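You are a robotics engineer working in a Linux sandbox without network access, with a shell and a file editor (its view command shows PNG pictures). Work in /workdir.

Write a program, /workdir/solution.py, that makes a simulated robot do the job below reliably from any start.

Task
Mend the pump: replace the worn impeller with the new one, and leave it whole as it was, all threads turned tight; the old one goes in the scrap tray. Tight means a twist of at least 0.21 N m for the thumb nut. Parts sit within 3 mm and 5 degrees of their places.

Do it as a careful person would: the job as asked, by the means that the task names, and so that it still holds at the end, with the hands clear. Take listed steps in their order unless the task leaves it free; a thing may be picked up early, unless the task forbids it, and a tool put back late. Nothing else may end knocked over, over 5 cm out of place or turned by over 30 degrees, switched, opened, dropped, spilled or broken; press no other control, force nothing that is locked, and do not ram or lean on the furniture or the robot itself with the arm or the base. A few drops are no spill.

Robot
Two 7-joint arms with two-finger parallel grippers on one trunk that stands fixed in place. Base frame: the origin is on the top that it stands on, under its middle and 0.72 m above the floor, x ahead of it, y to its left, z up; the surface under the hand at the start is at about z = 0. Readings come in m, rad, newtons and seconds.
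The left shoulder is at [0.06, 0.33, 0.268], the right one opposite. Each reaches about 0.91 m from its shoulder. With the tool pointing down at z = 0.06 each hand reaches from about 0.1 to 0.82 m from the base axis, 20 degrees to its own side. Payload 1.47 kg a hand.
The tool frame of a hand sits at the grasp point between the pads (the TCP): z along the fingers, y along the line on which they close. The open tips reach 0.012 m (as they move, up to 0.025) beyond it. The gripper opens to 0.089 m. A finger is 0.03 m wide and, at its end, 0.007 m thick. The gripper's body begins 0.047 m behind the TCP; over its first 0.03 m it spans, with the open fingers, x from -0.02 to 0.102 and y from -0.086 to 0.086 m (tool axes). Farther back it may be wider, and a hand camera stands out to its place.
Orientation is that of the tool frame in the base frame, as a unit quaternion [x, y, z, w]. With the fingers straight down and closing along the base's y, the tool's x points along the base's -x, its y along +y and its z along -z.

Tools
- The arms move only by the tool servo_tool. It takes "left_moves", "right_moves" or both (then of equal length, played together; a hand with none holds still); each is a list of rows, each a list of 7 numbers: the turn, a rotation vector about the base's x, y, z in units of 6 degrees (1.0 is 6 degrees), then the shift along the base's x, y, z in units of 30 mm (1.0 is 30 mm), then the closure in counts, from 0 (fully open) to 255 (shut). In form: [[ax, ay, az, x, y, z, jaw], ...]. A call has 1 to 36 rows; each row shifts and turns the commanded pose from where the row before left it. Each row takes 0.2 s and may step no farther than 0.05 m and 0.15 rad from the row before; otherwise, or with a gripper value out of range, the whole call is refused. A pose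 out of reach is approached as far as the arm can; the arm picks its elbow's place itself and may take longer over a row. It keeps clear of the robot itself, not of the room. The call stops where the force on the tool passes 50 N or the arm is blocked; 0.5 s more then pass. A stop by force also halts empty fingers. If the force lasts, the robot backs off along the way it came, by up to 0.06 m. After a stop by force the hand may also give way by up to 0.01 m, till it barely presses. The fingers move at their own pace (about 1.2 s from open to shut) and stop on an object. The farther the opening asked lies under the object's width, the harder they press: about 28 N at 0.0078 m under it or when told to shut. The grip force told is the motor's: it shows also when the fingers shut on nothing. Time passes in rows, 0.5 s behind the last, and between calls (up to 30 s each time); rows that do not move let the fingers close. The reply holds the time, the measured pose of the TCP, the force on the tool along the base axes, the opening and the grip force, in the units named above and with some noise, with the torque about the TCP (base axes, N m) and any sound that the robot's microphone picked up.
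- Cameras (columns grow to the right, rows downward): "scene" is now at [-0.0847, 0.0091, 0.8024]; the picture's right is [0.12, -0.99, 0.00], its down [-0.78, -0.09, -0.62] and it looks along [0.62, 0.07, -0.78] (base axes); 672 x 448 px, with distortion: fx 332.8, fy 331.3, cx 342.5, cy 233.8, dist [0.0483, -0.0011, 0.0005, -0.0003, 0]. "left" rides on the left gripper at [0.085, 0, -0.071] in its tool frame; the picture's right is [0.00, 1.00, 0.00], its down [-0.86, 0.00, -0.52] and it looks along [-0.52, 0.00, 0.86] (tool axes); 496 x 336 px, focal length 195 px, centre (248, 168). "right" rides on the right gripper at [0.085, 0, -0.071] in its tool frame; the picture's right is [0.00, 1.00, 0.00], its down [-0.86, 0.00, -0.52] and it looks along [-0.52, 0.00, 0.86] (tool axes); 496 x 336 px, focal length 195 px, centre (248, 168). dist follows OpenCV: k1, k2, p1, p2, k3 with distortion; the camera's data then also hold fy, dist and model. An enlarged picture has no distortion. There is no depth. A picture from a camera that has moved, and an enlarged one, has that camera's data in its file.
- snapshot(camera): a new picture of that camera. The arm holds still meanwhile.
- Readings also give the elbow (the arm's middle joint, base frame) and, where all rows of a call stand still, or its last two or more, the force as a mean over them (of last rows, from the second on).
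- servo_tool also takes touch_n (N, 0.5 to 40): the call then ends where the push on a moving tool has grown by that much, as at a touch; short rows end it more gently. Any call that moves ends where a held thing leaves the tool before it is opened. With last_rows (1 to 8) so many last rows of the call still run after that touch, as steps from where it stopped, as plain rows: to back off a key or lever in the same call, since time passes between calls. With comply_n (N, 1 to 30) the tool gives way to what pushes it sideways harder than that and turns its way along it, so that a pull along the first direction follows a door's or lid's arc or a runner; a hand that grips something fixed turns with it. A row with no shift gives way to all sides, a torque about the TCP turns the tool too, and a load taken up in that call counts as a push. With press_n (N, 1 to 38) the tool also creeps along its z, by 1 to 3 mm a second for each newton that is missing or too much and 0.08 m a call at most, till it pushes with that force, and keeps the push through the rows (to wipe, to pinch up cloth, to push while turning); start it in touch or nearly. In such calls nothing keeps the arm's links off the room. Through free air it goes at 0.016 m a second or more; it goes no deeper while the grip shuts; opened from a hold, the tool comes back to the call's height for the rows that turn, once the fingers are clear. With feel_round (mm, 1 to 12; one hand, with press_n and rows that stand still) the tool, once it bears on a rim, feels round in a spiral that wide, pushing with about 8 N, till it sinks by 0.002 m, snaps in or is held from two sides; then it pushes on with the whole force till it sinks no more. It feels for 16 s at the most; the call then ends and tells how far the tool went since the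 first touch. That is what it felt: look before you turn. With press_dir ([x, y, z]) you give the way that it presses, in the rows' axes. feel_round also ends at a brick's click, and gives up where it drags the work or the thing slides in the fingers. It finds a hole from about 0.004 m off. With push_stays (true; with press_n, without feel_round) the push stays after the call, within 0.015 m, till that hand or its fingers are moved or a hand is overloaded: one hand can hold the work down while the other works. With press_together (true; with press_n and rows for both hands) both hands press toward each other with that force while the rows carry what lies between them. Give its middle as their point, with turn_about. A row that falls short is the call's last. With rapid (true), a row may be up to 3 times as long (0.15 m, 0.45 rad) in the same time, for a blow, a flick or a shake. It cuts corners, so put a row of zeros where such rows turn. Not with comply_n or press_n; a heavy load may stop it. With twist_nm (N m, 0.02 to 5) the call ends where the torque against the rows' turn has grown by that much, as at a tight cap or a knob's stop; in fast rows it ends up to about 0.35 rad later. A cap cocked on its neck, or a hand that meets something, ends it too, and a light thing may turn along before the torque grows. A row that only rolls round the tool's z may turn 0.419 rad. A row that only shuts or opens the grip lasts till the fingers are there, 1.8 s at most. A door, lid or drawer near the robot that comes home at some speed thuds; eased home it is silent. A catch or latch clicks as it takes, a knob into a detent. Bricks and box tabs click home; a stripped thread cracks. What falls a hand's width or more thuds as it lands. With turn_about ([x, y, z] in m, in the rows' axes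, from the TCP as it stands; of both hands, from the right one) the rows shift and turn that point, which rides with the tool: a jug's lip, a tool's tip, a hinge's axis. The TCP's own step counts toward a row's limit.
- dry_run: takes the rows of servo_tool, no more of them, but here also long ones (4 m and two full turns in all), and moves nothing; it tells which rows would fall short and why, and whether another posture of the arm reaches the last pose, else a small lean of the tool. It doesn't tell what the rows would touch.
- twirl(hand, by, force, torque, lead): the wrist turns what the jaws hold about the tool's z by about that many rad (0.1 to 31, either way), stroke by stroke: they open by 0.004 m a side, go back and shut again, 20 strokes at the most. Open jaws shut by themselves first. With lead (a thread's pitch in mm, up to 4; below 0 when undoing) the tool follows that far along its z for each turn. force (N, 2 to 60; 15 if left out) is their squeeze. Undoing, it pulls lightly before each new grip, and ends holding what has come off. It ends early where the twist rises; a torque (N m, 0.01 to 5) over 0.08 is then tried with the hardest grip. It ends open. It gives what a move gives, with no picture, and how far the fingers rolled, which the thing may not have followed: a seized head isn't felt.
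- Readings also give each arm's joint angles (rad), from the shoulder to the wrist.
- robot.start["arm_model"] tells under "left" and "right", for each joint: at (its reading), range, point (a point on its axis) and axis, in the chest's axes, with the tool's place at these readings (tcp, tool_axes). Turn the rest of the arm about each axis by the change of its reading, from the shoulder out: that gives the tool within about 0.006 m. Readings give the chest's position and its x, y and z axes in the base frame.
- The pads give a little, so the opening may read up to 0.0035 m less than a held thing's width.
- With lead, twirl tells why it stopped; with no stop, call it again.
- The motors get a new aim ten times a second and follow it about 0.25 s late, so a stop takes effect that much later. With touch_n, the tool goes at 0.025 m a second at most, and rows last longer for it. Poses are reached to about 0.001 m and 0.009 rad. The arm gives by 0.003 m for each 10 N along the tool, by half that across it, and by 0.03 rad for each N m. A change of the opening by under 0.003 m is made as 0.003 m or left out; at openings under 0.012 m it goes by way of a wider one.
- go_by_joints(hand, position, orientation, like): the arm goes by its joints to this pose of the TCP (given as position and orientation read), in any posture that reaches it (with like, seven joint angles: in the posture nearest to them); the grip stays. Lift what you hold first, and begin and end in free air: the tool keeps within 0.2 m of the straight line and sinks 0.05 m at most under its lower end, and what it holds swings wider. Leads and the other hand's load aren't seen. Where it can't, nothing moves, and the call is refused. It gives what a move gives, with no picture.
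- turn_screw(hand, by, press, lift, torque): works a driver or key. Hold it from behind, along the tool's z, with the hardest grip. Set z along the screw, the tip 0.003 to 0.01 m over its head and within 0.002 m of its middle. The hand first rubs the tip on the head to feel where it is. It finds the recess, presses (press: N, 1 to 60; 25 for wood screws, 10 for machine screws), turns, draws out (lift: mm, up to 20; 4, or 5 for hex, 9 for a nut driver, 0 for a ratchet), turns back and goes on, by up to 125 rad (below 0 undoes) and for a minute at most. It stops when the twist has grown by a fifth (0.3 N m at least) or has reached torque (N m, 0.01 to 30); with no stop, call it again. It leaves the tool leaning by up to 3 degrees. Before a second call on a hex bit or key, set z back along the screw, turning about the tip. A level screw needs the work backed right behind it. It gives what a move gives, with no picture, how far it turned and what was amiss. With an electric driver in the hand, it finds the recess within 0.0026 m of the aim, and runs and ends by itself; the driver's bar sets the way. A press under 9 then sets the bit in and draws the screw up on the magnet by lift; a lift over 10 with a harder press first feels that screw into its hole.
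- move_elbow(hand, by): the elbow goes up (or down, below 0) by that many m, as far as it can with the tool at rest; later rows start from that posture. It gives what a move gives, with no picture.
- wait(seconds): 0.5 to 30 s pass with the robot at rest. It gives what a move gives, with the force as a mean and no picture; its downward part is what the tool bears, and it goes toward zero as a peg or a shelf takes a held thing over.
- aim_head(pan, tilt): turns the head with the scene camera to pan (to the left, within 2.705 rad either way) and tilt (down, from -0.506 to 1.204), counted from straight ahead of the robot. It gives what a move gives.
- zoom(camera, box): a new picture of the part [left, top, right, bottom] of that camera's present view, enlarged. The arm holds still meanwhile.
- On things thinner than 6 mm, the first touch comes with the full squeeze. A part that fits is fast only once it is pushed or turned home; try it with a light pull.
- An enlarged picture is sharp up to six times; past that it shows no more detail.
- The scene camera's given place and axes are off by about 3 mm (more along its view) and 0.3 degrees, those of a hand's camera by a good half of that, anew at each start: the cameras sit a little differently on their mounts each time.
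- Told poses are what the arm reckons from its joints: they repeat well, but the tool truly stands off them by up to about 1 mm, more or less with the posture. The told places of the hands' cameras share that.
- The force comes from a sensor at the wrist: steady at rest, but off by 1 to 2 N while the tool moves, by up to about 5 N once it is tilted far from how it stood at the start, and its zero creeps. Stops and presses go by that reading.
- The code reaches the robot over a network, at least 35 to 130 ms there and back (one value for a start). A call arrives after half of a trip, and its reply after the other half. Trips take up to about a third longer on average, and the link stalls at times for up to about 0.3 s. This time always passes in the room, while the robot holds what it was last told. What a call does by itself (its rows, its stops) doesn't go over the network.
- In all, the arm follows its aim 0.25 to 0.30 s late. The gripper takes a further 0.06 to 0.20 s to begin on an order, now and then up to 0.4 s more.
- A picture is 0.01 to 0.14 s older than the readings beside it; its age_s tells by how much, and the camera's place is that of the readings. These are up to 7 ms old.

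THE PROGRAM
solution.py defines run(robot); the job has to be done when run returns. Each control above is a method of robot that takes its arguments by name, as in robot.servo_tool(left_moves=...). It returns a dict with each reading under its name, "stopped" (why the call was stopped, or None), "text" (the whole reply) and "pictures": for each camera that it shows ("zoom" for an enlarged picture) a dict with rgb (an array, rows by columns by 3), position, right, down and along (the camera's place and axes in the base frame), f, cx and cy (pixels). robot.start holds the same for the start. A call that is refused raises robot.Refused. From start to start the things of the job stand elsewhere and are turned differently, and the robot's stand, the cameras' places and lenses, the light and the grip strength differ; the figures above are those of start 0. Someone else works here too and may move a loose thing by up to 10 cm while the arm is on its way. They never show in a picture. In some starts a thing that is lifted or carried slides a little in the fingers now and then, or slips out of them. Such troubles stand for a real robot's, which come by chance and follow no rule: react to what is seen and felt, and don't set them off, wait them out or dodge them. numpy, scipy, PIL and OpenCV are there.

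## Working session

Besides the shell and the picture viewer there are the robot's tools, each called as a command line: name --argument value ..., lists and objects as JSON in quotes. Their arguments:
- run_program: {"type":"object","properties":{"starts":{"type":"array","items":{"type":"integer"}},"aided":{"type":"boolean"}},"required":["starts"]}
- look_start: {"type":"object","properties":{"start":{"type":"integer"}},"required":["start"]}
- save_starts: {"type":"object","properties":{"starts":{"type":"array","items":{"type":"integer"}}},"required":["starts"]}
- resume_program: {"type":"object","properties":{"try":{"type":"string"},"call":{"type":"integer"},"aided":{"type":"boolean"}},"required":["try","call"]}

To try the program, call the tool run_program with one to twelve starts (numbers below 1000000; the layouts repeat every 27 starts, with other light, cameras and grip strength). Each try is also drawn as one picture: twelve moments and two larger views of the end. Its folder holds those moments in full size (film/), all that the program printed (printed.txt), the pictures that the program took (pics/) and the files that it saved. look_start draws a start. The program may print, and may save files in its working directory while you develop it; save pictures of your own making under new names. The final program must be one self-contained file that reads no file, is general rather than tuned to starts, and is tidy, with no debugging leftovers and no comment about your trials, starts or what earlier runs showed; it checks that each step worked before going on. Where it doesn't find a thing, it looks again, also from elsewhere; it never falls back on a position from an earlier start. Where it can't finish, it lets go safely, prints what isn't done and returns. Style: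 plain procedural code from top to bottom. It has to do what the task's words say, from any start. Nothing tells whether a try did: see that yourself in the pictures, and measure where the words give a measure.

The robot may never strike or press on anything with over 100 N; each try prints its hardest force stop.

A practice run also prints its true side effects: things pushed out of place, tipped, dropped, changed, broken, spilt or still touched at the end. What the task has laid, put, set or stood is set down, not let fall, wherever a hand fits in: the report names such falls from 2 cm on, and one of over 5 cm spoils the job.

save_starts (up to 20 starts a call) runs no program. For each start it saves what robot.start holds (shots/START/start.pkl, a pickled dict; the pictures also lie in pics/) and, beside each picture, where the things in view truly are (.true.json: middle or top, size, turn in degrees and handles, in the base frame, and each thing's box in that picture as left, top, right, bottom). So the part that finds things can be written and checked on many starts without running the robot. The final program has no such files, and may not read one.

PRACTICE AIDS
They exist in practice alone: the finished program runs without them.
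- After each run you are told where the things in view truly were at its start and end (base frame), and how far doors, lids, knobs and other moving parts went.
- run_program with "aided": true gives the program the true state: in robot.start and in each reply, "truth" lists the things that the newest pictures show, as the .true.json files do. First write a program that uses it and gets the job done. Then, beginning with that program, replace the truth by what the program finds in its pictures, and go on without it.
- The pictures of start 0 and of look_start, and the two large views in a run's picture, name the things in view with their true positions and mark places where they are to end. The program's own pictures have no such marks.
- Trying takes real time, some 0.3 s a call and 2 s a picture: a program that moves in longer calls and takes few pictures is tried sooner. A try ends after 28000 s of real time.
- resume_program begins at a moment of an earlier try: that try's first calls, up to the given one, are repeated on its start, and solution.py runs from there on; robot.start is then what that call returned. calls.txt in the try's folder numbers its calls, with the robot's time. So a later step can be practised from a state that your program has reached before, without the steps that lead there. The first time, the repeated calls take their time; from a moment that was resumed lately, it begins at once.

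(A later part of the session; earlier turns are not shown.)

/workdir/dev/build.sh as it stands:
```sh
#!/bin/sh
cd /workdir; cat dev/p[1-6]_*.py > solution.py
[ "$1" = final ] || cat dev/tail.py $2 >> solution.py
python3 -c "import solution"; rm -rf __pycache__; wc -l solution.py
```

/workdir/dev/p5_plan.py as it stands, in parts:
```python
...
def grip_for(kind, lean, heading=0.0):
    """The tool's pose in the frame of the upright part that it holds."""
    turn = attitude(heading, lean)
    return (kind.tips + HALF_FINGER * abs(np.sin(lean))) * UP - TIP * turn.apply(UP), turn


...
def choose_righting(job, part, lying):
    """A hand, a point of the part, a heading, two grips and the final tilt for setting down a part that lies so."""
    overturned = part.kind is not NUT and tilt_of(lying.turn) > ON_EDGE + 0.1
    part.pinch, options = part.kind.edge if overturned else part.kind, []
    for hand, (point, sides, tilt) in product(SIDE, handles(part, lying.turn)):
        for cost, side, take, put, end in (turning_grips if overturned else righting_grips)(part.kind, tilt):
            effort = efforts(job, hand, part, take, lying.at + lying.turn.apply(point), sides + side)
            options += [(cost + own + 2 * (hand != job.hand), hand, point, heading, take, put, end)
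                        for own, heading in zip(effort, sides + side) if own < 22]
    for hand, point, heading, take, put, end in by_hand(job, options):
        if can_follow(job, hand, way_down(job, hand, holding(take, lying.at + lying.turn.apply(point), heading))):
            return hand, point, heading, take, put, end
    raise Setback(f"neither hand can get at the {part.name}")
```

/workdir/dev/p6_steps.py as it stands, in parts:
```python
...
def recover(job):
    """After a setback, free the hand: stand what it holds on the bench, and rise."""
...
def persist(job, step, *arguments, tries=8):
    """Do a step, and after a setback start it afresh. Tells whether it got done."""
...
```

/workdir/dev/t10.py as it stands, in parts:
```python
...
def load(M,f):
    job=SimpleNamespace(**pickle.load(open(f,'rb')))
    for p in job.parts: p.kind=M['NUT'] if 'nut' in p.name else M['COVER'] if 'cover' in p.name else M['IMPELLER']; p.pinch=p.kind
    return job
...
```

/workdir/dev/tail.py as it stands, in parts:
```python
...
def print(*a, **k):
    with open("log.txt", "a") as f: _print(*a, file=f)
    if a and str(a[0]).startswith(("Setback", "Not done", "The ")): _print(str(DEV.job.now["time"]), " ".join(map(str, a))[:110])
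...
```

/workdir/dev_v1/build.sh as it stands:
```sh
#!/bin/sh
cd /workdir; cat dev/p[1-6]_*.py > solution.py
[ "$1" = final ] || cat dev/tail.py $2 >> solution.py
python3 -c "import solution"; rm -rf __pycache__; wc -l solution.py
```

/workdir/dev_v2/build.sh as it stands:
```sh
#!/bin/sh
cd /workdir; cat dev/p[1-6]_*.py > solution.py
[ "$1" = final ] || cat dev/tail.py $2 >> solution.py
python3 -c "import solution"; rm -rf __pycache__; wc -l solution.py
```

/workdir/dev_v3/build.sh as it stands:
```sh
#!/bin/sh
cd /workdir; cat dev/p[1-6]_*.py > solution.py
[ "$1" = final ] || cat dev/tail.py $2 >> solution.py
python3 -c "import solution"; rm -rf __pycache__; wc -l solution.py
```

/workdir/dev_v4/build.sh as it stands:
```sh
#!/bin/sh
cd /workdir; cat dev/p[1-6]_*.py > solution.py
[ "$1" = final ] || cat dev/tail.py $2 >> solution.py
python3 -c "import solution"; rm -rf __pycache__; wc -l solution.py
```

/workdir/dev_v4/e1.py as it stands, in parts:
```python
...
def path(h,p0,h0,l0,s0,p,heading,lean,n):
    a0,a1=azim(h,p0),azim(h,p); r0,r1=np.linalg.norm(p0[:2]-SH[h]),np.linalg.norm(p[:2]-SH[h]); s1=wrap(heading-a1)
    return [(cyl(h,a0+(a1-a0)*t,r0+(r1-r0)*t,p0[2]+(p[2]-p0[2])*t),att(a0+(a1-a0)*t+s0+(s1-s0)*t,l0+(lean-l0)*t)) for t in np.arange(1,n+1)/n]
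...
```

```bash
cd /workdir/dev; cat p6_steps.py; cat tail.py
```

```text
# ---------------------------------------------------------------- measuring the pump

def roll_range(job, hand, higher=HOVER):
    """How far the last joint can turn either way, both at the present place and this much higher."""
    ends, up = [], rows_through(job, hand, [raised(tool_pose(job, hand), higher)])
    for limit in (-SPIN_LIMIT, SPIN_LIMIT):
        angle = limit - spin_joint(job, hand)
        rows = roll_rows(job, hand, angle)
        free = len(rows)
        for first in ([], up):
            short = first_short_row(job, hand, first + rows)
            free = free if short is None else min(free, max(short - len(first) - 0.5, 0))
        ends.append(spin_joint(job, hand) + angle * free / len(rows))
    if ends[1] - ends[0] < 1.0:
        raise snagged(job, hand, f"the {hand} wrist has no room to turn")
    return ends


def calibrate(job, hand):
    """From over the pump, look at it from three sides to learn where it is and how the camera sits on the hand."""
    low, high = roll_range(job, hand, 0.02)
    position, views = tool_pose(job, hand)[0], []
    job.mount.pop(hand, None)
    for spin, higher in zip(np.linspace(low, high, 7)[1::2], (0.02, 0.0, 0.01)):
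        play(job, hand, roll_rows(job, hand, spin - spin_joint(job, hand)))
        follow(job, hand, [(position + higher * UP, tool_pose(job, hand)[1])])
        views.append(close_up(job, hand, job.pump.at + 0.02 * UP, 0.103))
    fits = [fit_resting(view, PUMP, job.pump.at, upright(job.pump.yaw), 0.021) for view in views]
    fit = fit_outline(views, PUMP, np.mean([fit.at for fit in fits], axis=0),
                      max(fits, key=lambda fit: fit.share).turn, np.array([0.005, 0.005, 0, 0, 0, 0.05]),
                      np.array([0.002, 0.002, 0.003, 0.003, 0.003, 0.003]))
    if fit.share < 0.6:
        raise Setback(f"the {hand} camera's views of the pump do not agree")
    job.mount[hand], job.pump_seen[hand] = fit.mount, SimpleNamespace(at=fit.at, yaw=yaw_of(fit.turn))
    place_pump(job, job.pump_seen[hand])
    job.cover.yaw = job.pump.yaw


def measure_with(job, hand):
    """Take a hand over the pump, if it gets there, and let it measure."""
    take_hand(job, hand)
    for spin in (-0.9, 0.0, -1.8, 0.9, 1.8):
        heading = bearing(job.pump.at - SHOULDER[hand]) + SIDE[hand] * spin
        over = holding(grip_for(COVER, 0.0), job.pump.at + HOVER * UP, heading)
        if can_follow(job, hand, route(hand, present_stance(job, hand), over, travel_height(job))):
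            job.jaw[hand] = 0.0
            travel(job, hand, over)
            return calibrate(job, hand)


def measure_pump(job):
    """Let each hand that has room over the pump measure it; the one that is better placed comes last."""
    for hand in sorted(SIDE, key=lambda hand: -abs(apart(job.pump.at, SHOULDER[hand]) - 0.48)):
        persist(job, measure_with, hand, tries=3)
    if not job.pump_seen:
        raise Setback("neither hand can measure the pump")


# ---------------------------------------------------------------- handling a part

def look_down(job, hand, kind, at, turn, grasp, span):
    """Take the open hand over a grasp and measure from there where the part is. Gives None if it is not there."""
    job.jaw[hand] = 0.0
    travel(job, hand, raised(grasp, HOVER))
    view = close_up(job, hand, at + turn.apply(0.5 * kind.height * UP), kind.radius + 0.02)
    fit = fit_resting(view, kind, at, turn, span)
    return fit if fit.share > (0.7 if kind is NUT and tilt_of(turn) < 0.1 else 0.45) else None


def approach(job, hand, part, grasp):
    """From over a grasp, bring the open fingers round the part, the last of the way along their length."""
    play(job, hand, jaw_rows(job, hand, part.pinch.width + (0.012 if part.kind is NUT else 0.018)))
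    for distance in (0.045, 0.0):
        pose = grasp[0] - distance * grasp[1].apply(UP), grasp[1]
        if feel(job, hand, pose, 6):
            raise snagged(job, hand, f"the fingers met something on the way to the {part.name}")
        settle(job, hand, pose)


def shut_on(job, hand, part):
    if not holds(job, hand, part):
        play(job, hand, jaw_rows(job, hand, 0.0))
    if not holds(job, hand, part):
        raise Setback(f"the fingers missed the {part.name}")


def lift_off(job, hand, part):
    """Raise the part in the hand clear of its pin, or off the bench and out from under what juts from the pump."""
    on_pump, part.seated = part.at[2] > 0.04, False
    lift = max(part.kind.mouth + 0.006 - part.at[2], 0.008) if on_pump else 0.008
    if feel(job, hand, raised(tool_pose(job, hand), lift), 36 if on_pump and part.kind is not NUT else 8):
        raise Setback(f"the {part.name} does not lift")
    overhang = part.kind.radius + 0.011 + max(radius - apart(part.at, at) for at, radius, _ in pump_shape(job))
    if not on_pump and overhang > 0:
        position, turn = tool_pose(job, hand)
        feel(job, hand, (position + (overhang + 0.005) * level(bearing(part.at - job.pump.at)), turn), 8)
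    if not rise(job, hand, travel_height(job, part) + part.lost * part.kind.width):
        raise snagged(job, hand, f"the {part.name} is caught")


def pick_up(job, part, goal=None):
    """Take a part off the pump or the bench. Gives the hand, or None if none can bring it to `goal`."""
    for _ in range(4):
        if part.lost:
            retrieve(job, part)
        choice = choose_grasp(job, part, goal)
        if choice is None:
            return None
        hand, grip, yaw = choice
        fit = look_down(job, hand, part.kind, part.at, upright(yaw), holding(grip, part.at, yaw),
                        0.006 if part.seated else 0.018)
        if fit:
            break
        part.lost, part.not_at = True, part.not_at + [part.at]
    else:
        raise Setback(f"the {part.name} is not where it seemed to be")
    part.at, part.yaw = fit.at, yaw_of(fit.turn)
    approach(job, hand, part, holding(grip, part.at, part.yaw))
    if part.kind is NUT and part.seated:
        unscrew(job, hand, part)
    shut_on(job, hand, part)
    position, turn = tool_pose(job, hand)
    if part.kind is not COVER:
        part.yaw = heading_and_lean(turn)[0]
    own = upright(part.yaw).inv()
    part.grip, part.not_at, job.held = (own.apply(position - part.at) * [1, 0, 1], own * turn), [], part
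    lift_off(job, hand, part)
    return hand


def let_go(job, hand, part):
    """Open the fingers round a part that stands by itself, and rise clear of it."""
    at, turn = held_at(job, hand, part)
    part.at, part.yaw, job.held = at, yaw_of(turn), None
    play(job, hand, jaw_rows(job, hand, part.pinch.width + 0.012))
    if feel(job, hand, raised(tool_pose(job, hand), 0.03), 8):
        raise Setback(f"the fingers caught on the {part.name}")


def swing_down(job, hand, part, foot):
    """Lay a part that stands on its far edge on its foot, by an arc about that edge; it swivels in the fingers."""
    position, turn = tool_pose(job, hand)
    (heading, lean), reach, arm = heading_and_lean(turn), edge_reach(part.pinch), part.pinch.arm
    pinch = position + turn.apply(reach)
    tilts = np.linspace(np.arcsin(min(pinch[2] / arm, 0.98)), max(np.arcsin((EDGE_DEPTH + 0.003) / arm), 0.2), 9)
    arc = arm * (np.outer(np.sin(tilts), UP) - np.outer(np.cos(tilts), level(bearing(pinch - foot))))
    turns = [attitude(heading, lean * min(share, 1)) for share in np.linspace(2, 0, 9)]
    poses = [(pinch + point - arc[0] - turn.apply(reach), turn) for point, turn in zip(arc, turns)]
    play(job, hand, rows_through(job, hand, poses[1:], 0.005, 0.06), touch_n=20)


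def lower(job, hand, part, foot, yaw):
    """From over `foot`, set the part down there and let go of it."""
    pose = holding(part.grip, foot, yaw)
    touched = feel(job, hand, raised(pose, 0.012), 4) or feel(job, hand, raised(pose, -0.012), 4, 0.002)
    if part.pinch.arm:
        swing_down(job, hand, part, foot)
    elif not touched or held_at(job, hand, part)[0][2] > foot[2] + 0.011:
        raise snagged(job, hand, f"the {part.name} found no firm footing")
    let_go(job, hand, part)
    part.at = foot.copy() if part.pinch.arm else np.append(part.at[:2], foot[2])


def put_on_bench(job, hand, part):
    for spot in free_spots(job, hand, part):
        yaw = way_to(job, hand, part, part.grip, spot)
        if yaw is not None:
            travel(job, hand, raised(holding(part.grip, spot, yaw), 0.05))
            return lower(job, hand, part, spot, yaw)
    raise Setback(f"there is no room on the bench for the {part.name}")


def set_aside(job, part):
    """Move a part from where it is to a handy place on the bench."""
    hand = pick_up(job, part)
    if hand is None:
        part.lost, part.not_at = not part.seated, part.not_at + [part.at]
        raise Setback(f"neither hand can get at the {part.name}")
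    put_on_bench(job, hand, part)


def carry(job, part, goal, height):
    """Bring a part to `height` over its goal, by way of the bench if need be. Gives the hand and the yaw."""
    hand = pick_up(job, part, goal)
    if hand is None:
        set_aside(job, part)
        hand = pick_up(job, part, goal)
    yaw = None if hand is None else way_to(job, hand, part, part.grip, goal)
    if yaw is None:
        raise Setback(f"neither hand can bring the {part.name} to its place")
    travel(job, hand, raised(holding(part.grip, goal, yaw), height))
    return hand, yaw


# ---------------------------------------------------------------- picking up after a fall

def settled(job, part, found):
    """A measured place and turn, evened out to the nearest way in which the part can lie on something level."""
    tilt, axis = tilt_of(found.turn), found.turn.apply(UP)
    waist = found.at + part.kind.waist * axis
    step, leeway = (np.pi / 2, 0.4) if part.kind is NUT else (np.pi, 0.1)
    even = round(tilt / step) * step
    if abs(tilt - even) > leeway:
        return found
    turn = Rot.from_euler("ZY", [bearing(axis) if np.sin(even) > 0.5 else yaw_of(found.turn), even])
    lying = TRAY_FLOOR * in_tray(job, waist) + waist_height(part.kind, even)
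    if abs(waist[2] - lying) < (0.003 if apart(waist, job.pump.at) < 0.1 else 0.015):
        waist[2] = lying
    return SimpleNamespace(at=waist - turn.apply(part.kind.waist * UP), turn=turn)


def stand_up(job, part, lying):
    """Take a part as it lies and set it on the bench, upright or nearer to it."""
    hand, point, heading, take, put, end = choose_righting(job, part, lying)
    grasp = holding(take, lying.at + lying.turn.apply(point), heading)
    fit = look_down(job, hand, part.kind, lying.at, lying.turn, grasp, 0.009)
    if fit is None:
        raise snagged(job, hand, f"the {part.name} does not lie as it seemed to")
    heading += (fit.turn * lying.turn.inv()).as_rotvec()[2]
    approach(job, hand, part, holding(take, fit.at + fit.turn.apply(point), heading))
    shut_on(job, hand, part)
    part.grip, part.yaw, part.not_at, job.held = put, heading, [], part
    lift_off(job, hand, part)
    part.lost = end > 0
    put_on_bench(job, hand, part)
    part.lost = True


def retrieve(job, part):
    """Find a part that fell or was moved, and see to it that it stands upright, on the bench or on its pin."""
    kind = part.kind
    for _ in range(6):
        found = settled(job, part, locate(job, part))
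        part.at, part.yaw, part.pinch = found.at.copy(), yaw_of(found.turn), kind
        standing = tilt_of(found.turn) < 0.01
        on_pin = apart(part.at, part.seat) < 0.004 and kind.seat - 0.006 < part.at[2] < kind.rest + 0.004
        part.seated = standing and on_pin
        if part.seated:
            part.at[2] = np.clip(part.at[2], kind.seat, kind.rest)
        handy = min(efforts(job, hand, part, grip_for(kind, 0.0), part.at, HEADINGS).min() for hand in SIDE) < 8
        if part.seated or (standing and part.at[2] < 0.001 and (handy or kind is not NUT)):
            part.lost = False
            return
        stand_up(job, part, found)
    raise Setback(f"the {part.name} cannot be stood up")


# ---------------------------------------------------------------- the threads

def regrip(job, hand, nut, axis, spin):
    """Let go of a nut, roll the last joint to `spin`, centre on the nut's axis and grip again."""
    play(job, hand, jaw_rows(job, hand, NUT.width + 0.009))
    if play(job, hand, roll_rows(job, hand, spin - spin_joint(job, hand)), twist_nm=0.4):
        raise Setback(f"the fingers met something beside the {nut.name}")
    follow(job, hand, [(axis, attitude(heading_and_lean(tool_pose(job, hand)[1])[0]))], 0.01)
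    shut_on(job, hand, nut)


def unscrew(job, hand, nut):
    """Turn a nut that stands between the fingers until a light pull lifts it."""
    low, high = roll_range(job, hand)
    axis, risen = tool_pose(job, hand)[0] + 0.001 * UP, 0.0
    for _ in range(int(10 * 2 * np.pi / (high - low)) + 1):
        regrip(job, hand, nut, axis + risen * UP, low)
        play(job, hand, roll_rows(job, hand, high - low))
        risen = min(risen + PITCH * (high - low) / (2 * np.pi), NUT.rest - nut.at[2])
        before = tool_pose(job, hand)
        if not feel(job, hand, raised(before, 0.008), 8):
            nut.at = nut.at + (risen + tool_pose(job, hand)[0][2] - before[0][2]) * UP
            return
    raise Setback(f"the {nut.name} does not come off its thread")


def run_down(job, hand, nut, axis, low, high):
    """Turn a nut clockwise, stroke by stroke, until it begins to bind."""
    for _ in range(int(9 * 2 * np.pi / (high - low)) + 1):
        regrip(job, hand, nut, axis, high)
        down = [[0, 0, 0, 0, 0, -PITCH / 0.03, job.jaw[hand]]]
        if play(job, hand, down + roll_rows(job, hand, low - high), twist_nm=0.15):
            return
    raise Setback(f"the {nut.name} does not take its thread")


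def screw_tight(job, hand, nut):
    """Turn home a nut that stands on its stud between the fingers, until it has twice withstood the twist."""
    axis = holding(grip_for(NUT, 0.0), nut.seat, 0.0)[0] + 0.004 * UP     # the fingertips keep off the cover
    (low, high), withstood = roll_range(job, hand), 0
    for twist in TIGHT_TWISTS:
        if not withstood:
            run_down(job, hand, nut, axis, low, high)
        regrip(job, hand, nut, axis, (low + high) / 2)
        reply = call(job, "twirl", hand=hand, by=4.0, force=30, lead=PITCH * 1000, torque=twist)
        withstood += "rose to the torque" in reply["text"]
        play(job, hand, jaw_rows(job, hand, NUT.width + 0.012))
        if withstood == 2:
            return
    raise Setback(f"the {nut.name} does not turn tight")


# ---------------------------------------------------------------- the steps of the job

def check_grip(job, hand, part):
    """See whether the part has slid in the fingers, and allow for it."""
    at, turn = held_at(job, hand, part)
    view = close_up(job, hand, at + 0.5 * part.kind.height * UP, part.kind.radius + 0.012)
    fit = fit_held(view, part, at, turn)
    if fit.share < 0.5:
        raise Setback(f"the {part.name} sits askew in the fingers")
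    position, tool = tool_pose(job, hand)
    across, offset = tool.apply([0, 1, 0]), position - fit.at
    part.grip = fit.turn.inv().apply(offset - (offset @ across) * across), fit.turn.inv() * tool


def sink(job, hand, part, over):
    """Let the part down from the pose `over`, pushing hard only once it is on its pin. Tells whether it got on."""
    kind = part.kind
    for force in (4, 6, 8) if kind is NUT else (4, 6, 8, 14, 25, 38):
        height = held_at(job, hand, part)[0][2]
        if height < kind.rest + 0.0015 or (force > 8 and height > kind.mouth - 0.005):
            break
        position, turn = tool_pose(job, hand)
        if force > 8:
            follow(job, hand, [(np.append(over[0][:2], position[2]), turn)])
        feel(job, hand, raised(tool_pose(job, hand), kind.rest - 0.003 - force / 2500 - height), force, 0.002)
    return held_at(job, hand, part)[0][2] < kind.mouth - 0.005


def push_on(job, hand, part, yaw):
    """From over its seat, find the pin with the part and push it down on it."""
    check_grip(job, hand, part)
    for ahead, aside in PROBES:
        over = part.seat + upright(yaw).apply([ahead, aside, part.kind.mouth + 0.006 - part.kind.seat])
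        settle(job, hand, holding(part.grip, over, yaw))
        if sink(job, hand, part, holding(part.grip, over, yaw)):
            return
        feel(job, hand, holding(part.grip, over, yaw), 8)
    raise Setback(f"the {part.name} does not find its pin")


def check_seated(job, hand, part):
    """Look at a part that has been put on the pump and measure how it sits."""
    kind, heading = part.kind, heading_and_lean(tool_pose(job, hand)[1])[0]
    part.at, part.yaw = part.seat.copy(), job.pump.yaw
    travel(job, hand, raised(holding(grip_for(kind, 0.0), part.seat, heading), HOVER))
    play(job, hand, jaw_rows(job, hand, FULL_OPENING))
    view = close_up(job, hand, part.seat + 0.5 * kind.height * UP, kind.radius + 0.02)
    _, at, turn = best_match(view, kind, part.seat + np.outer(np.arange(30) / 1000, UP), [upright(part.yaw)], 0.0015)
    fit = fit_outline([view], kind, at, turn, np.array([0.0005, 0.0005, 0.005, 0, 0, 0.01]))
    if fit.share < 0.5 or abs(fit.at - part.seat).max() > (0.003 if hand in job.mount else 0.005):
        part.lost = True
        raise Setback(f"the {part.name} does not sit right")


def refit(job, part):
    """Put a part on the pump; a nut is turned tight."""
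    hand, yaw = carry(job, part, part.seat, part.kind.mouth + 0.015 - part.kind.seat)
    push_on(job, hand, part, yaw)
    part.seated = True
    if part.kind is NUT:
        part.at, part.lost, job.held = part.seat.copy(), True, None
        screw_tight(job, hand, part)
        part.lost = False
    else:
        let_go(job, hand, part)
    check_seated(job, hand, part)


def scrap(job, part):
    """Lay a part in the scrap tray."""
    hand, yaw = carry(job, part, job.tray.at, 0.08)
    for _ in range(3):
        expected = job.tray.at
        find_tray(job, [snapshot(job, hand)])
        if apart(job.tray.at, expected) < 0.015:
            break
        yaw = way_to(job, hand, part, part.grip, job.tray.at)
        if yaw is None:
            raise Setback("the scrap tray is out of this hand's reach")
        travel(job, hand, raised(holding(part.grip, job.tray.at, yaw), 0.08))
    lower(job, hand, part, job.tray.at, yaw)
    fit = look_down(job, hand, part.kind, part.at, upright(yaw), holding(part.grip, part.at, yaw), 0.018)
    find_tray(job, [snapshot(job, hand)])
    if fit is None or not in_tray(job, fit.at, 0.03):
        part.lost = True
        raise Setback(f"the {part.name} is not in the scrap tray")


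def recover(job):
    """After a setback, free the hand: stand what it holds on the bench, and rise."""
    hand, part = job.hand, job.held
    if hand is None:
        return
    if part and rise(job, hand, travel_height(job, part)):
        put_on_bench(job, hand, part)
        part.lost = True
    elif part:
        part.at, part.lost, job.held = tool_pose(job, hand)[0] * [1, 1, 0], True, None
    play(job, hand, jaw_rows(job, hand, job.now[hand + "_gripper_width"] + 0.01))
    if not rise(job, hand, travel_height(job)):
        raise Setback("the hand is caught")


def persist(job, step, *arguments, tries=8):
    """Do a step, and after a setback start it afresh. Tells whether it got done."""
    for attempt in range(tries):
        try:
            if attempt:
                recover(job)
            step(job, *arguments)
            return True
        except Setback as setback:
            print("Setback:", setback)
    return False


def withdraw(job):
    """Let go safely and take the hand clear of the work."""
    recover(job)
    if job.hand:
        park(job, job.hand)


def new_part(name, kind, colour, seated):
    seat = np.zeros(3)
    return SimpleNamespace(name=name, kind=kind, colour=colour, seat=seat, at=seat, yaw=0.0, seated=seated,
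                           lost=False, not_at=[], pinch=kind, grip=grip_for(kind, 0.0))


def run(robot):
    nuts = [new_part("thumb nut", NUT, "red", True) for _ in range(2)]
    cover = new_part("pump cover", COVER, "grey", True)
    worn = new_part("worn impeller", IMPELLER, "brown", True)
    new = new_part("new impeller", IMPELLER, "white", False)
    job = SimpleNamespace(
        robot=robot, now=dict(robot.start), jaw={"left": 0.0, "right": 0.0}, hand=None, held=None,
        mount={}, pump=None, pump_seen={}, tray=SimpleNamespace(), snags=[],
        nuts=nuts, cover=cover, worn=worn, new=new, parts=[*nuts, cover, worn, new])
    steps = [("find the pump, the tray and the new impeller", survey),
             ("measure the pump", measure_pump),
             ("take off the first nut", set_aside, nuts[0]),
             ("take off the second nut", set_aside, nuts[1]),
             ("take off the cover", set_aside, cover),
             ("lay the worn impeller in the scrap tray", scrap, worn),
             ("fit the new impeller", refit, new),
             ("fit the cover", refit, cover),
             ("fit and tighten the first nut", refit, nuts[0]),
             ("fit and tighten the second nut", refit, nuts[1])]
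    while steps and persist(job, *steps[0][1:]):
        steps.pop(0)
    undone = [step[0] for step in steps] + ([] if persist(job, withdraw) else ["take the hands clear"])
    print("Not done: " + "; ".join(undone) if undone else "The pump is mended.")


# ======== development logging ========
import pickle, time, traceback
np.set_printoptions(precision=4, suppress=True, linewidth=170)
DEV = SimpleNamespace(job=None, n=0, calls=0, dry=0, truth={})
_print = print
def print(*a, **k):
    with open("log.txt", "a") as f: _print(*a, file=f)
    if a and str(a[0]).startswith(("Setback", "Not done", "The ")): _print(str(DEV.job.now["time"]), " ".join(map(str, a))[:110])
def log(*a): print(f"[{DEV.job.now['time']:6.1f} #{DEV.calls}]" if DEV.job else "", *a, flush=True)
def mm(v): return np.round(np.asarray(v) * 1000, 1).tolist()
def true_of(part, near):
    t = DEV.job.now.get("truth")
    if not t: return None
    t = t["things"] if isinstance(t, dict) else t
    c = [x for x in t if x["name"] == getattr(part, "name", "pump cover")]
    if not c: return None
    x = min(c, key=lambda x: np.linalg.norm(np.array(x["centre"]) - near))
    return x
def versus(part, at, turn=None):
    h = part.kind.height / 2 * (turn.apply(UP) if turn is not None else UP)
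    x = true_of(part, at + h)
    return "" if x is None else f"err {mm(at + h - x['centre'])} true tilt {x.get('tilt')} yaw {x['yaw']}"
_call = call
def call(job, control, **k):
    DEV.job = job; DEV.calls += 1
    before, t0 = np.array(job.now[k.get("hand", "left") + "_elbow"]), job.now["time"]
    r = _call(job, control, **k)
    if control == "dry_run":
        DEV.dry += 1
        if "would fall short" in r["text"] and DEV.dry < 400: print("      dry:", r["text"].split("would fall short")[1][:110].replace("\n", " "))
    elif control == "move_elbow":
        h = k["hand"]
        if r["stopped"] or np.linalg.norm(np.array(r[h + "_elbow"]) - before) > 0.02: log("   elbow", h, mm(before), "->", mm(r[h + "_elbow"]), f"{r['time'] - t0:.1f}s", r["stopped"])
    elif control == "twirl": log("twirl", k["torque"], " | ".join(l for l in r["text"].split("\n") if not l.startswith(("time", "left_", "right_", "chest", "head")))[:330])
    elif control == "servo_tool":
        h = "left" if "left_moves" in k else "right"
        odd = [l for l in r["text"].split("\n") if not l.startswith(("time", "left_", "right_", "chest", "head", "stopped", "truth", "stops so far", "left j", "right j")) and "asked" not in l and l.strip()]
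        if r["stopped"] or odd or np.linalg.norm(r[h + "_contact_force"]) > 8:
            log("   stop" if r["stopped"] else "   note", {a: b for a, b in k.items() if "moves" not in a}, "" if "asked" in str(r["stopped"]) else r["stopped"], mm(r[h + "_position"]), r[h + "_contact_force"], r[h + "_moment"][2], r[h + "_gripper_width"], " ".join(odd)[:200])
    return r
def keep_view(view, tag, kind=None, fit=None):
    DEV.n += 1
    im = (cv2.cvtColor(view.lab, cv2.COLOR_Lab2BGR) * 255).round().clip(0, 255).astype(np.uint8)
    raw = {k: v for k, v in vars(view).items() if k not in ("lab", "hidden")}
    pickle.dump((raw, cv2.imencode(".png", im)[1], {k: v for k, v in DEV.job.now.items() if k != "pictures"}, DEV.job.hand, fit and (fit.at, fit.turn.as_quat())), open(f"v{DEV.n:03d}_{tag}.pkl", "wb"))
    if fit is not None:
        p, _ = outline(kind, fit.turn.inv().apply(view.at - fit.at), 64)
        for q in project(view, fit.at + fit.turn.apply(p)): cv2.circle(im, (int(q[0] * 8), int(q[1] * 8)), 7, (0, 255, 0), -1, cv2.LINE_AA, 3)
    cv2.imwrite(f"v{DEV.n:03d}_{tag}.jpg", im)
    return f"v{DEV.n:03d}"
_fit_resting = fit_resting
def fit_resting(view, kind, at, turn, span):
    f = _fit_resting(view, kind, at, turn, span)
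    part = next((p for p in DEV.job.parts if p.kind is kind and (kind is not IMPELLER or apart(p.at, at) < 0.05)), None)
    log("  look", part.name if part else "pump", keep_view(view, "stand", kind, f), "at", mm(f.at), "moved", mm(f.at - at)[:2], f"share {f.share:.2f}", versus(part, f.at, f.turn) if part else "")
    return f
_fit_lying = fit_lying
def fit_lying(job, views, part, around):
    t = time.process_time(); f = _fit_lying(job, views, part, around)
    names = [keep_view(remounted(v, f.mount) if f else v, "lying", part.kind, f) for v in views]
    pickle.dump((part.name, around, {k: v for k, v in vars(job).items() if k not in ("robot", "now")}, f and f.mount), open(f"{names[0]}_case.pk", "wb"))
    log("  lying", part.name, names, f"cpu {time.process_time() - t:.0f}", f and (mm(f.at), f"tilt {np.degrees(tilt_of(f.turn)):.0f} share {f.share:.2f}", versus(part, f.at, f.turn)))
    return f
_fit_held = fit_held
def fit_held(view, part, at, turn):
    f = _fit_held(view, part, at, turn)
    log("  held", part.name, keep_view(view, "held", part.kind, f), "slid", mm(turn.inv().apply(f.at - at)), np.degrees((turn.inv() * f.turn).as_rotvec()).round(1)[1:], f"share {f.share:.2f}", versus(part, f.at, f.turn))
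    return f
_fit_outline = fit_outline
def fit_outline(views, kind, at, turn, freedom, mount_freedom=np.zeros(6)):
    f = _fit_outline(views, kind, at, turn, freedom, mount_freedom)
    if mount_freedom[3]: log("  calibrated", mm(f.mount), "at", mm(f.at), f"yaw {np.degrees(bearing(f.turn.apply([1,0,0]))):.2f} share {f.share:.2f}")
    elif freedom[0] == 0.0005: log("  seated?", keep_view(views[0], "seat", kind, f), mm(f.at), f"share {f.share:.2f}")
    return f
_snapshot = snapshot
def snapshot(job, camera):
    v = _snapshot(job, camera); log("  snapshot", camera, keep_view(v, camera)); return v
def traced(name, show):
    inner = globals()[name]
    def outer(*a, **k):
        r = inner(*a, **k); log(" ", name, show(r, *a)); return r
    globals()[name] = outer
traced("choose_grasp", lambda r, job, part, goal: (part.name, r and (r[0], np.round(heading_and_lean(upright(r[2]) * r[1][1]), 2).tolist())))
#traced("roll_range", lambda r, job, hand: (np.round(r, 2).tolist(), "J7", spin_joint(job, hand), "spin", round(present_stance(job, hand)[3], 2)))
traced("spot_tray", lambda r, *a: (round(r[0], 2), r[1] is not None and mm(r[1])))
traced("choose_righting", lambda r, job, part, lying: (r[0], "heading %.2f leans %.2f %.2f end %.2f" % (r[2], heading_and_lean(r[3][1])[1], heading_and_lean(r[4][1])[1], r[5])))
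traced("spot_part", lambda r, job, view, part, *a: (part.name, round(float(r[0]), 2), r[1] is not None and mm(r[1])))
traced("let_go", lambda r, job, hand, part: (part.name, mm(part.at)))
traced("push_on", lambda r, job, hand, part, yaw: (part.name, "off seat", mm(held_at(job, hand, part)[0] - part.seat), job.now[hand + "_contact_force"]))
_persist = persist
def persist(job, step, *a, **k):
    DEV.job = job
    pickle.dump({k: v for k, v in vars(job).items() if k not in ("robot", "now")}, open(f"job_{DEV.calls}.pkl", "wb"))
    log("==", step.__name__, *[getattr(p, "name", p) for p in a], "dry runs", DEV.dry)
    return _persist(job, step, *a, **k)

_recover = recover
def recover(job):
    t = job.now.get("truth")
    for x in t or []:
        if x["name"] in ("thumb nut", "pump cover", "new impeller", "worn impeller"): log("   true", x["name"], x["centre"], "tilt", x["tilt"], x["foot_top_z"])
    return _recover(job)
```

```bash
cd /workdir; grep -v "dry:" runs/036_start221/log.txt | grep -n -i -E "cover|Setback|==" | cut -c1-220 | head -60; cat dev/ed.py; cat dev/t10.py; awk 'length>120 {print FILENAME": "FNR": "length}' dev/p*.py
```

```text
1:[   0.0 #0] == survey dry runs 0
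6:[  18.2 #9] == measure_pump dry runs 2
7:[  18.2 #9] == measure_with left dry runs 2
14:[  40.2 #27] == measure_with right dry runs 7
21:[  69.7 #47] == set_aside thumb nut dry runs 13
32:[ 177.7 #110] == set_aside thumb nut dry runs 20
43:[ 288.4 #173] == set_aside pump cover dry runs 27
44:[ 288.4 #174]   choose_grasp ('pump cover', ('right', [-0.78, -0.0]))
45:[ 291.7 #176]   look pump cover v010 at [395.6, -169.6, 72.0] moved [-0.0, -0.2] share 0.88 
47:Setback: the pump cover slipped out of the fingers
49:[ 316.9 #197]   spot_part ('pump cover', 0.85, [516.9, 40.6, 0.0])
50:[ 316.9 #198]   choose_grasp ('pump cover', ('right', [1.31, -0.0]))
52:[ 324.2 #201]   look pump cover v012 at [514.6, 40.7, 0.0] moved [-2.3, 0.1] share 0.24 
54:[ 330.8 #204]   spot_part ('pump cover', 0.62, [311.9, -62.4, 0.0])
55:[ 340.2 #210]   lying pump cover ['v014', 'v015'] cpu 5 ([516.1, 40.3, 38.0], 'tilt 179 share 0.97', '')
57:[ 349.4 #214]   look pump cover v016 at [515.4, 40.4, 36.0] moved [-1.1, -0.2] share 0.75 
59:[ 399.6 #232]   let_go ('pump cover', [372.2, 217.3, 3.3])
61:[ 407.8 #236]   spot_part ('pump cover', 0.93, [478.0, 41.0, 0.0])
62:[ 407.8 #237]   choose_grasp ('pump cover', ('right', [2.15, 0.0]))
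64:[ 415.9 #240]   look pump cover v018 at [476.6, 40.1, 0.0] moved [-1.4, -0.9] share 0.95 
66:[ 446.6 #258]   let_go ('pump cover', [475.8, 35.0, -0.2])
67:[ 446.6 #258] == scrap worn impeller dry runs 43
77:[ 483.9 #285] == refit new impeller dry runs 47
85:[ 523.0 #309] == refit pump cover dry runs 51
86:[ 523.0 #311]   choose_grasp ('pump cover', ('right', [2.13, -0.0]))
87:[ 527.0 #313]   look pump cover v026 at [475.5, 34.9, 0.0] moved [-0.3, -0.1] share 0.95 
88:[ 551.8 #329]   held pump cover v027 slid [0.7, 0.6, 0.0] [ 0.  -0.1] share 0.79 
90:[ 557.7 #332]   push_on ('pump cover', 'off seat', [0.7, 0.2, 0.0], [-0.8, -0.4, 1.1])
91:[ 561.4 #334]   let_go ('pump cover', [396.3, -169.2, 72.0])
93:[ 564.0 #337] == refit thumb nut dry runs 55
103:[ 706.1 #412] == refit thumb nut dry runs 63
115:[ 855.0 #491] == withdraw dry runs 71
import re
def sub(f,a,b):
    f='/workdir/dev/'+f; s=open(f).read(); assert s.count(a)==1,(f,a,s.count(a)); open(f,'w').write(s.replace(a,b))
def subdef(f,name,new):
    f='/workdir/dev/'+f; s=open(f).read(); i=s.index('\ndef '+name+'(')+1; j=i+re.search(r'\n\n\n|\n+\Z',s[i:]).start()
    new=new.strip('\n')
    open(f,'w').write(s[:i]+new+s[j:] if new else s[:i]+s[j+3:])
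import sys, glob, pickle
sys.path.insert(0,'/workdir'); sys.dont_write_bytecode=True
src=open('/workdir/solution.py').read().split('# ======== development')[0]
N={}; exec(src,N); O={}; exec(src.replace('10 + 100 * np.sin','10 + 0 * np.sin'),O)
import numpy as np
from types import SimpleNamespace
def load(M,f):
    job=SimpleNamespace(**pickle.load(open(f,'rb')))
    for p in job.parts: p.kind=M['NUT'] if 'nut' in p.name else M['COVER'] if 'cover' in p.name else M['IMPELLER']; p.pinch=p.kind
    return job
if __name__=='__main__':
  seen=set()
  for d in sorted(glob.glob('runs/0[23][1-9]_start*')):
    fs=sorted(glob.glob(d+'/job_*.pkl'),key=lambda f:int(f.split('_')[-1][:-4]))
    lay=int(d.split('start')[1])%27
    if len(fs)<9 or lay in seen: continue
    out=[]
    for M in (O,N):
        try: job=load(M,fs[-5]); p=job.new
        except Exception as e: break
        if p.seated: job=load(M,fs[-6]); p=job.new
        o=[(round(float((M['efforts'](job,h,p,M['grip_for'](p.kind,l),p.at,M['HEADINGS'])+3*abs(l)).min()),1),h,l) for h in M['SIDE'] for l in p.kind.leans]
        out.append(sorted(o)[:3])
    else: seen.add(lay); print(lay,*out)
  for M in (O,N):
    job=load(M,'runs/036_start240/job_596.pkl'); p=[n for n in job.nuts if not n.seated][-1]; p.lost=True; job.snags=[]
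    for h in M['SIDE']:
        o=[(round(float(c+M['efforts'](job,h,p,take,np.array([.324,.069,.014]),np.array([-1.09+side]))[0]),1),round(side,1),round(M['heading_and_lean'](take[1])[1],2),round(end,2)) for c,side,take,put,end in M['righting_grips'](p.kind,np.pi/2)]
        print(h,sorted(o)[:8])
```

```bash
cd /workdir; grep -v "dry:" runs/038_start272/log.txt | cut -c1-220 | head -60; ls runs/038_start272 runs/037_start272 | head -80; cat dev/mkres.py; cat dev/e6.py
```

```text
[ 290.0 #116]    true new impeller [0.09, 0.17, 0.02] tilt 0 [0.0, 0.04]
[ 290.0 #116]    true pump cover [0.24, 0.05, 0.09] tilt 0 [0.072, 0.108]
[ 290.0 #116]    true thumb nut [0.385, 0.08, 0.009] tilt 0 [0.0, 0.018]
[ 290.0 #116]    true thumb nut [0.316, 0.009, 0.014] tilt 90 [-0.005, 0.033]
[ 290.0 #116]    true worn impeller [0.24, 0.05, 0.072] tilt 0 [0.052, 0.092]
[ 292.1 #119] == set_aside thumb nut dry runs 1
[ 293.1 #120]    elbow right [-40.0, -311.0, 548.1] -> [-24.9, -328.9, 553.0] 1.0s None
[ 295.6 #123]   snapshot right v001
[ 297.0 #124]    elbow right [-48.9, -326.0, 545.0] -> [-22.9, -376.0, 549.9] 1.4s None
[ 305.9 #130]   lying thumb nut ['v002', 'v003'] cpu 2 ([378.0, 80.0, 33.2], 'tilt 154 share 0.34', 'err [-3.3, -1.4, 16.1] true tilt 0 yaw -97.0')
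[ 311.7 #133]   lying thumb nut ['v004', 'v005'] cpu 4 ([317.0, -0.4, 14.0], 'tilt 90 share 0.73', 'err [0.6, -0.5, 0.0] true tilt 90 yaw 4.0')
Setback: neither hand can get at the thumb nut
[ 311.7 #133]    true new impeller [0.09, 0.17, 0.02] tilt 0 [0.0, 0.04]
[ 311.7 #133]    true pump cover [0.24, 0.05, 0.09] tilt 0 [0.072, 0.108]
[ 311.7 #133]    true thumb nut [0.385, 0.08, 0.009] tilt 0 [0.0, 0.018]
[ 311.7 #133]    true thumb nut [0.316, 0.009, 0.014] tilt 90 [-0.005, 0.033]
[ 311.7 #133]    true worn impeller [0.24, 0.05, 0.072] tilt 0 [0.052, 0.092]
[ 321.9 #139]   snapshot right v006
[ 330.3 #145]   lying thumb nut ['v007', 'v008'] cpu 2 ([377.8, 79.3, 33.4], 'tilt 153 share 0.33', 'err [-3.1, -0.6, 16.4] true tilt 0 yaw -97.0')
[ 336.2 #148]   lying thumb nut ['v009', 'v010'] cpu 4 ([317.0, -0.3, 13.6], 'tilt 90 share 0.72', 'err [0.5, -0.3, -0.4] true tilt 90 yaw 4.0')
Setback: neither hand can get at the thumb nut
[ 336.2 #148]    true new impeller [0.09, 0.17, 0.02] tilt 0 [0.0, 0.04]
[ 336.2 #148]    true pump cover [0.24, 0.05, 0.09] tilt 0 [0.072, 0.108]
[ 336.2 #148]    true thumb nut [0.385, 0.08, 0.009] tilt 0 [0.0, 0.018]
[ 336.2 #148]    true thumb nut [0.316, 0.009, 0.014] tilt 90 [-0.005, 0.033]
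[ 336.2 #148]    true worn impeller [0.24, 0.05, 0.072] tilt 0 [0.052, 0.092]
[ 346.2 #154]   snapshot right v011
[ 354.6 #160]   lying thumb nut ['v012', 'v013'] cpu 2 ([379.7, 82.7, 21.6], 'tilt 47 share 0.25', 'err [-2.1, -3.0, 18.7] true tilt 0 yaw -97.0')
[ 360.6 #163]   lying thumb nut ['v014', 'v015'] cpu 4 ([316.9, -0.3, 13.3], 'tilt 90 share 0.68', 'err [0.5, -0.3, -0.7] true tilt 90 yaw 4.0')
Setback: neither hand can get at the thumb nut
[ 360.6 #163]    true new impeller [0.09, 0.17, 0.02] tilt 0 [0.0, 0.04]
[ 360.6 #163]    true pump cover [0.24, 0.05, 0.09] tilt 0 [0.072, 0.108]
[ 360.6 #163]    true thumb nut [0.385, 0.08, 0.009] tilt 0 [0.0, 0.018]
[ 360.6 #163]    true thumb nut [0.316, 0.009, 0.014] tilt 90 [-0.005, 0.033]
[ 360.6 #163]    true worn impeller [0.24, 0.05, 0.072] tilt 0 [0.052, 0.092]
[ 371.0 #169]   snapshot right v016
[ 381.4 #177]   lying thumb nut ['v017', 'v018'] cpu 2 ([378.0, 79.5, 33.0], 'tilt 153 share 0.34', 'err [-2.9, -0.4, 16.0] true tilt 0 yaw -97.0')
[ 388.1 #181]   lying thumb nut ['v019', 'v020'] cpu 4 ([317.2, -0.4, 14.7], 'tilt 90 share 0.72', 'err [0.7, -0.4, 0.7] true tilt 90 yaw 4.0')
Setback: neither hand can get at the thumb nut
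[ 388.1 #181]    true new impeller [0.09, 0.17, 0.02] tilt 0 [0.0, 0.04]
[ 388.1 #181]    true pump cover [0.24, 0.05, 0.09] tilt 0 [0.072, 0.108]
[ 388.1 #181]    true thumb nut [0.385, 0.08, 0.009] tilt 0 [0.0, 0.018]
[ 388.1 #181]    true thumb nut [0.316, 0.009, 0.014] tilt 90 [-0.005, 0.033]
[ 388.1 #181]    true worn impeller [0.24, 0.05, 0.072] tilt 0 [0.052, 0.092]
[ 399.5 #188]   snapshot right v021
[ 409.8 #196]   lying thumb nut ['v022', 'v023'] cpu 2 ([377.8, 79.4, 32.6], 'tilt 154 share 0.33', 'err [-3.3, -0.3, 15.5] true tilt 0 yaw -97.0')
[ 416.7 #200]   lying thumb nut ['v024', 'v025'] cpu 4 ([316.9, -0.4, 13.8], 'tilt 90 share 0.74', 'err [0.5, -0.4, -0.3] true tilt 90 yaw 4.0')
Setback: neither hand can get at the thumb nut
[ 416.7 #200]    true new impeller [0.09, 0.17, 0.02] tilt 0 [0.0, 0.04]
[ 416.7 #200]    true pump cover [0.24, 0.05, 0.09] tilt 0 [0.072, 0.108]
[ 416.7 #200]    true thumb nut [0.385, 0.08, 0.009] tilt 0 [0.0, 0.018]
[ 416.7 #200]    true thumb nut [0.316, 0.009, 0.014] tilt 90 [-0.005, 0.033]
[ 416.7 #200]    true worn impeller [0.24, 0.05, 0.072] tilt 0 [0.052, 0.092]
[ 427.7 #207]   snapshot right v026
[ 437.9 #215]   lying thumb nut ['v027', 'v028'] cpu 2 ([382.9, 75.4, 20.4], 'tilt 29 share 0.15', 'err [-5.9, -2.3, 19.3] true tilt 0 yaw -97.0')
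[ 440.8 #216]    elbow right [125.8, -352.9, 558.0] -> [105.1, -347.0, 562.0] 2.9s None
[ 444.8 #219]   lying thumb nut ['v029', 'v030'] cpu 4 ([317.2, -0.2, 14.4], 'tilt 90 share 0.74', 'err [0.8, -0.2, 0.4] true tilt 90 yaw 4.0')
Setback: neither hand can get at the thumb nut
[ 444.8 #219]    true new impeller [0.09, 0.17, 0.02] tilt 0 [0.0, 0.04]
[ 444.8 #219]    true pump cover [0.24, 0.05, 0.09] tilt 0 [0.072, 0.108]
runs/037_start272:
calls.txt
film
film.png
job_0.pkl
job_10.pkl
job_116.pkl
job_28.pkl
job_345.pkl
job_50.pkl
log.txt
pics
printed.txt
solution.py
v001_scene.jpg
v001_scene.pkl
v002_stand.jpg
v002_stand.pkl
v003_stand.jpg
v003_stand.pkl
v004_stand.jpg
v004_stand.pkl
v005_stand.jpg
v005_stand.pkl
v006_stand.jpg
v006_stand.pkl
v007_stand.jpg
v007_stand.pkl
v008_stand.jpg
v008_stand.pkl
v009_stand.jpg
v009_stand.pkl
v010_right.jpg
v010_right.pkl
v011_case.pk
v011_lying.jpg
v011_lying.pkl
v012_lying.jpg
v012_lying.pkl
v013_case.pk
v013_lying.jpg
v013_lying.pkl
v014_lying.jpg
v014_lying.pkl
v015_stand.jpg
v015_stand.pkl
v016_right.jpg
v016_right.pkl
v017_case.pk
v017_lying.jpg
v017_lying.pkl
v018_lying.jpg
v018_lying.pkl
v019_case.pk
v019_lying.jpg
v019_lying.pkl
v020_lying.jpg
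v020_lying.pkl
v021_case.pk
v021_lying.jpg
v021_lying.pkl
v022_lying.jpg
v022_lying.pkl
v023_case.pk
v023_lying.jpg
v023_lying.pkl
v024_lying.jpg
v024_lying.pkl
v025_case.pk
v025_lying.jpg
v025_lying.pkl
v026_lying.jpg
v026_lying.pkl
v027_case.pk
v027_lying.jpg
v027_lying.pkl
v028_lying.jpg
v028_lying.pkl
v029_case.pk
v029_lying.jpg
"""usage: mkres.py runs/NNN_startS CALL body.py  -> dev/res.py (override of run; body defines experiment(job))"""
import sys, base64, zlib
run, n, body = sys.argv[1:4]
blob = base64.b64encode(zlib.compress(open(f"/workdir/{run}/job_{n}.pkl", "rb").read())).decode()
open("/workdir/dev/res.py", "w").write(f'''
import base64, zlib
def run(robot):
    job = SimpleNamespace(**pickle.loads(zlib.decompress(base64.b64decode("{blob}"))))
    job.robot, job.now = robot, dict(robot.start)
    for p in job.parts: p.kind = NUT if "nut" in p.name else COVER if "cover" in p.name else IMPELLER; p.pinch = p.kind
    DEV.job, DEV.calls = job, {n}
    experiment(job)
''' + open(body).read())

_persist2, _travel, _play = persist, travel, play
DEV.armed, DEV.now, DEV.rng = False, False, None
def persist(job, step, *a, **k):
    if a and not k:
        DEV.rng = DEV.rng or np.random.default_rng(int(abs(job.pump.at[0]) * 1e7) % 10000)
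        DEV.armed = DEV.rng.random() < (P_NUT if a[0].kind is NUT else P_HEAVY)
    return _persist2(job, step, *a, **k)
def travel(job, hand, goal):
    DEV.now = bool(job.held and DEV.armed)
    return _travel(job, hand, goal)
def play(job, hand, rows, **guards):
    if DEV.now:
        DEV.now = DEV.armed = False
        part = job.held
        k = min(int(DEV.rng.integers(0, len(rows))), 35); n = len(rows)
        rows = [list(r) for r in rows[:k + 1]]
        rows[-1][6] = jaw_rows(job, hand, part.kind.width + 0.012)[0][6]
        try: return _play(job, hand, rows)
        finally:
            call(job, "wait", seconds=1.5); call(job, "snapshot", camera=hand)
            x = true_of(part, tool_pose(job, hand)[0]); p = tool_pose(job, hand)[0]
            log("DROPPED", part.name, f"row {k}/{n} at", mm(p), "from pump", round(apart(p, job.pump.at) * 1000), "->", x and (x["centre"], "tilt", x["tilt"], "from pump", round(apart(x["centre"], job.pump.at) * 1000)))
    return _play(job, hand, rows, **guards)
```

```bash
cd /workdir; dev/build.sh; cat > /tmp/t.py <<'E'
import sys; sys.path.insert(0,'/workdir/dev')
from t10 import *
from scipy.spatial.transform import Rotation as Rot
M=N
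job=load(M,'runs/037_start272/job_116.pkl'); job.snags=[]
for p in job.parts: p.grip = p.grip or M['grip_for'](p.kind,0.0)
p=job.nuts[1]; p.lost=True; p.seated=False
print(job.pump, job.nuts[0].at)
for h in M['SIDE']:
    o=[(round(float(M['efforts'](job,h,p,take,np.array([.316,.011,.014]),np.array([np.pi/2+side]))[0]),1),round(float(c),1),round(side,1),round(M['heading_and_lean'](take[1])[1],2),round(end,2)) for c,side,take,put,end in M['righting_grips'](p.kind,np.pi/2)]
    print(h,sorted(o)[:8])
E
python3 /tmp/t.py; ls runs/037_start272/*lying.jpg | head -4
```

```text
1770 solution.py
namespace(at=array([0.24029181, 0.04935463, 0.072     ]), yaw=np.float64(1.5705106630859675)) [0.38467855 0.08049743 0.        ]
left [(22.5, 32.1, 3.1, np.float64(-0.5), 3.14), (22.6, 15.9, 3.1, np.float64(-0.5), 1.57), (22.8, 14.1, 3.1, np.float64(-0.26), 1.57), (24.6, 13.0, 3.1, np.float64(-0.26), 1.57), (24.8, 13.9, 3.1, np.float64(-0.5), 1.57), (25.2, 16.2, 0.0, np.float64(0.75), 1.57), (26.1, 10.4, 3.1, np.float64(0.0), 1.57), (26.3, 14.1, 0.0, np.float64(0.26), 1.57)]
right [(23.7, 16.2, 0.0, np.float64(0.75), 1.57), (24.4, 15.9, 3.1, np.float64(-0.5), 1.57), (24.4, 32.1, 3.1, np.float64(-0.5), 3.14), (24.6, 14.1, 0.0, np.float64(0.26), 1.57), (24.6, 14.1, 3.1, np.float64(-0.26), 1.57), (25.5, 14.1, 0.0, np.float64(0.52), 1.57), (26.1, 14.5, 0.0, np.float64(0.75), 1.57), (26.3, 13.0, 0.0, np.float64(0.26), 1.57)]
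runs/037_start272/v011_lying.jpg
runs/037_start272/v012_lying.jpg
runs/037_start272/v013_lying.jpg
runs/037_start272/v014_lying.jpg
```

View /workdir/runs/038_start272/v005_lying.jpg

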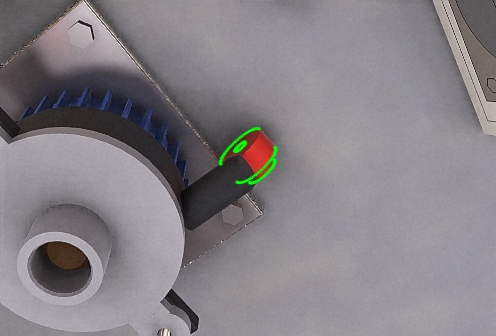

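```bash
cd /workdir; python3 - <<'E'
import sys; sys.path.insert(0,'/workdir/dev'); from ed import *
sub('p5_plan.py','for own, heading in zip(effort, sides + side) if own < 22]','for own, heading in zip(effort, sides + side) if own < 28]')
sub('p6_steps.py','''        except Setback as setback:
            print("Setback:", setback)''','''        except (Setback, ValueError, cv2.error) as setback:     # the last two: a view with nothing in it to fit
            print("Setback:", setback)''')
E
tail -12 dev/res.py | cut -c1-200; dev/build.sh x dev/res.py
```

```text
    for p in job.parts: p.kind = NUT if "nut" in p.name else COVER if "cover" in p.name else IMPELLER; p.pinch = p.kind
    DEV.job, DEV.calls = job, 911
    experiment(job)
def experiment(job):
    for p in job.parts: p.grip = p.grip or grip_for(p.kind, 0.0)
    part = job.nuts[0]; job.hand = "right"; job.jaw["right"] = 255 * (1 - 0.04 / 0.089)
    part.lost, part.seated, part.at = True, False, np.array([0.375, 0.19, 0])
    recover(job)
    log("joints", job.now["right_joint angles"])
    take_hand(job, "right")
    log("joints", job.now["right_joint angles"], job.now["right_position"])
    print("The result", persist(job, refit, part))
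1787 solution.py
```

```bash
cd /workdir; cat > /tmp/b.py <<'E'
def experiment(job):
    for p in job.parts: p.grip = p.grip or grip_for(p.kind, 0.0)
    part = job.nuts[1]; job.hand = "right"; job.jaw["right"] = 255 * (1 - 0.04 / 0.089)
    part.lost, part.seated, part.at = True, False, np.array([0.32, 0.0, 0])
    recover(job)
    print("The result", persist(job, set_aside, part))
E
python3 dev/mkres.py runs/037_start272 116 /tmp/b.py; dev/build.sh x dev/res.py
```

```text
1784 solution.py
```

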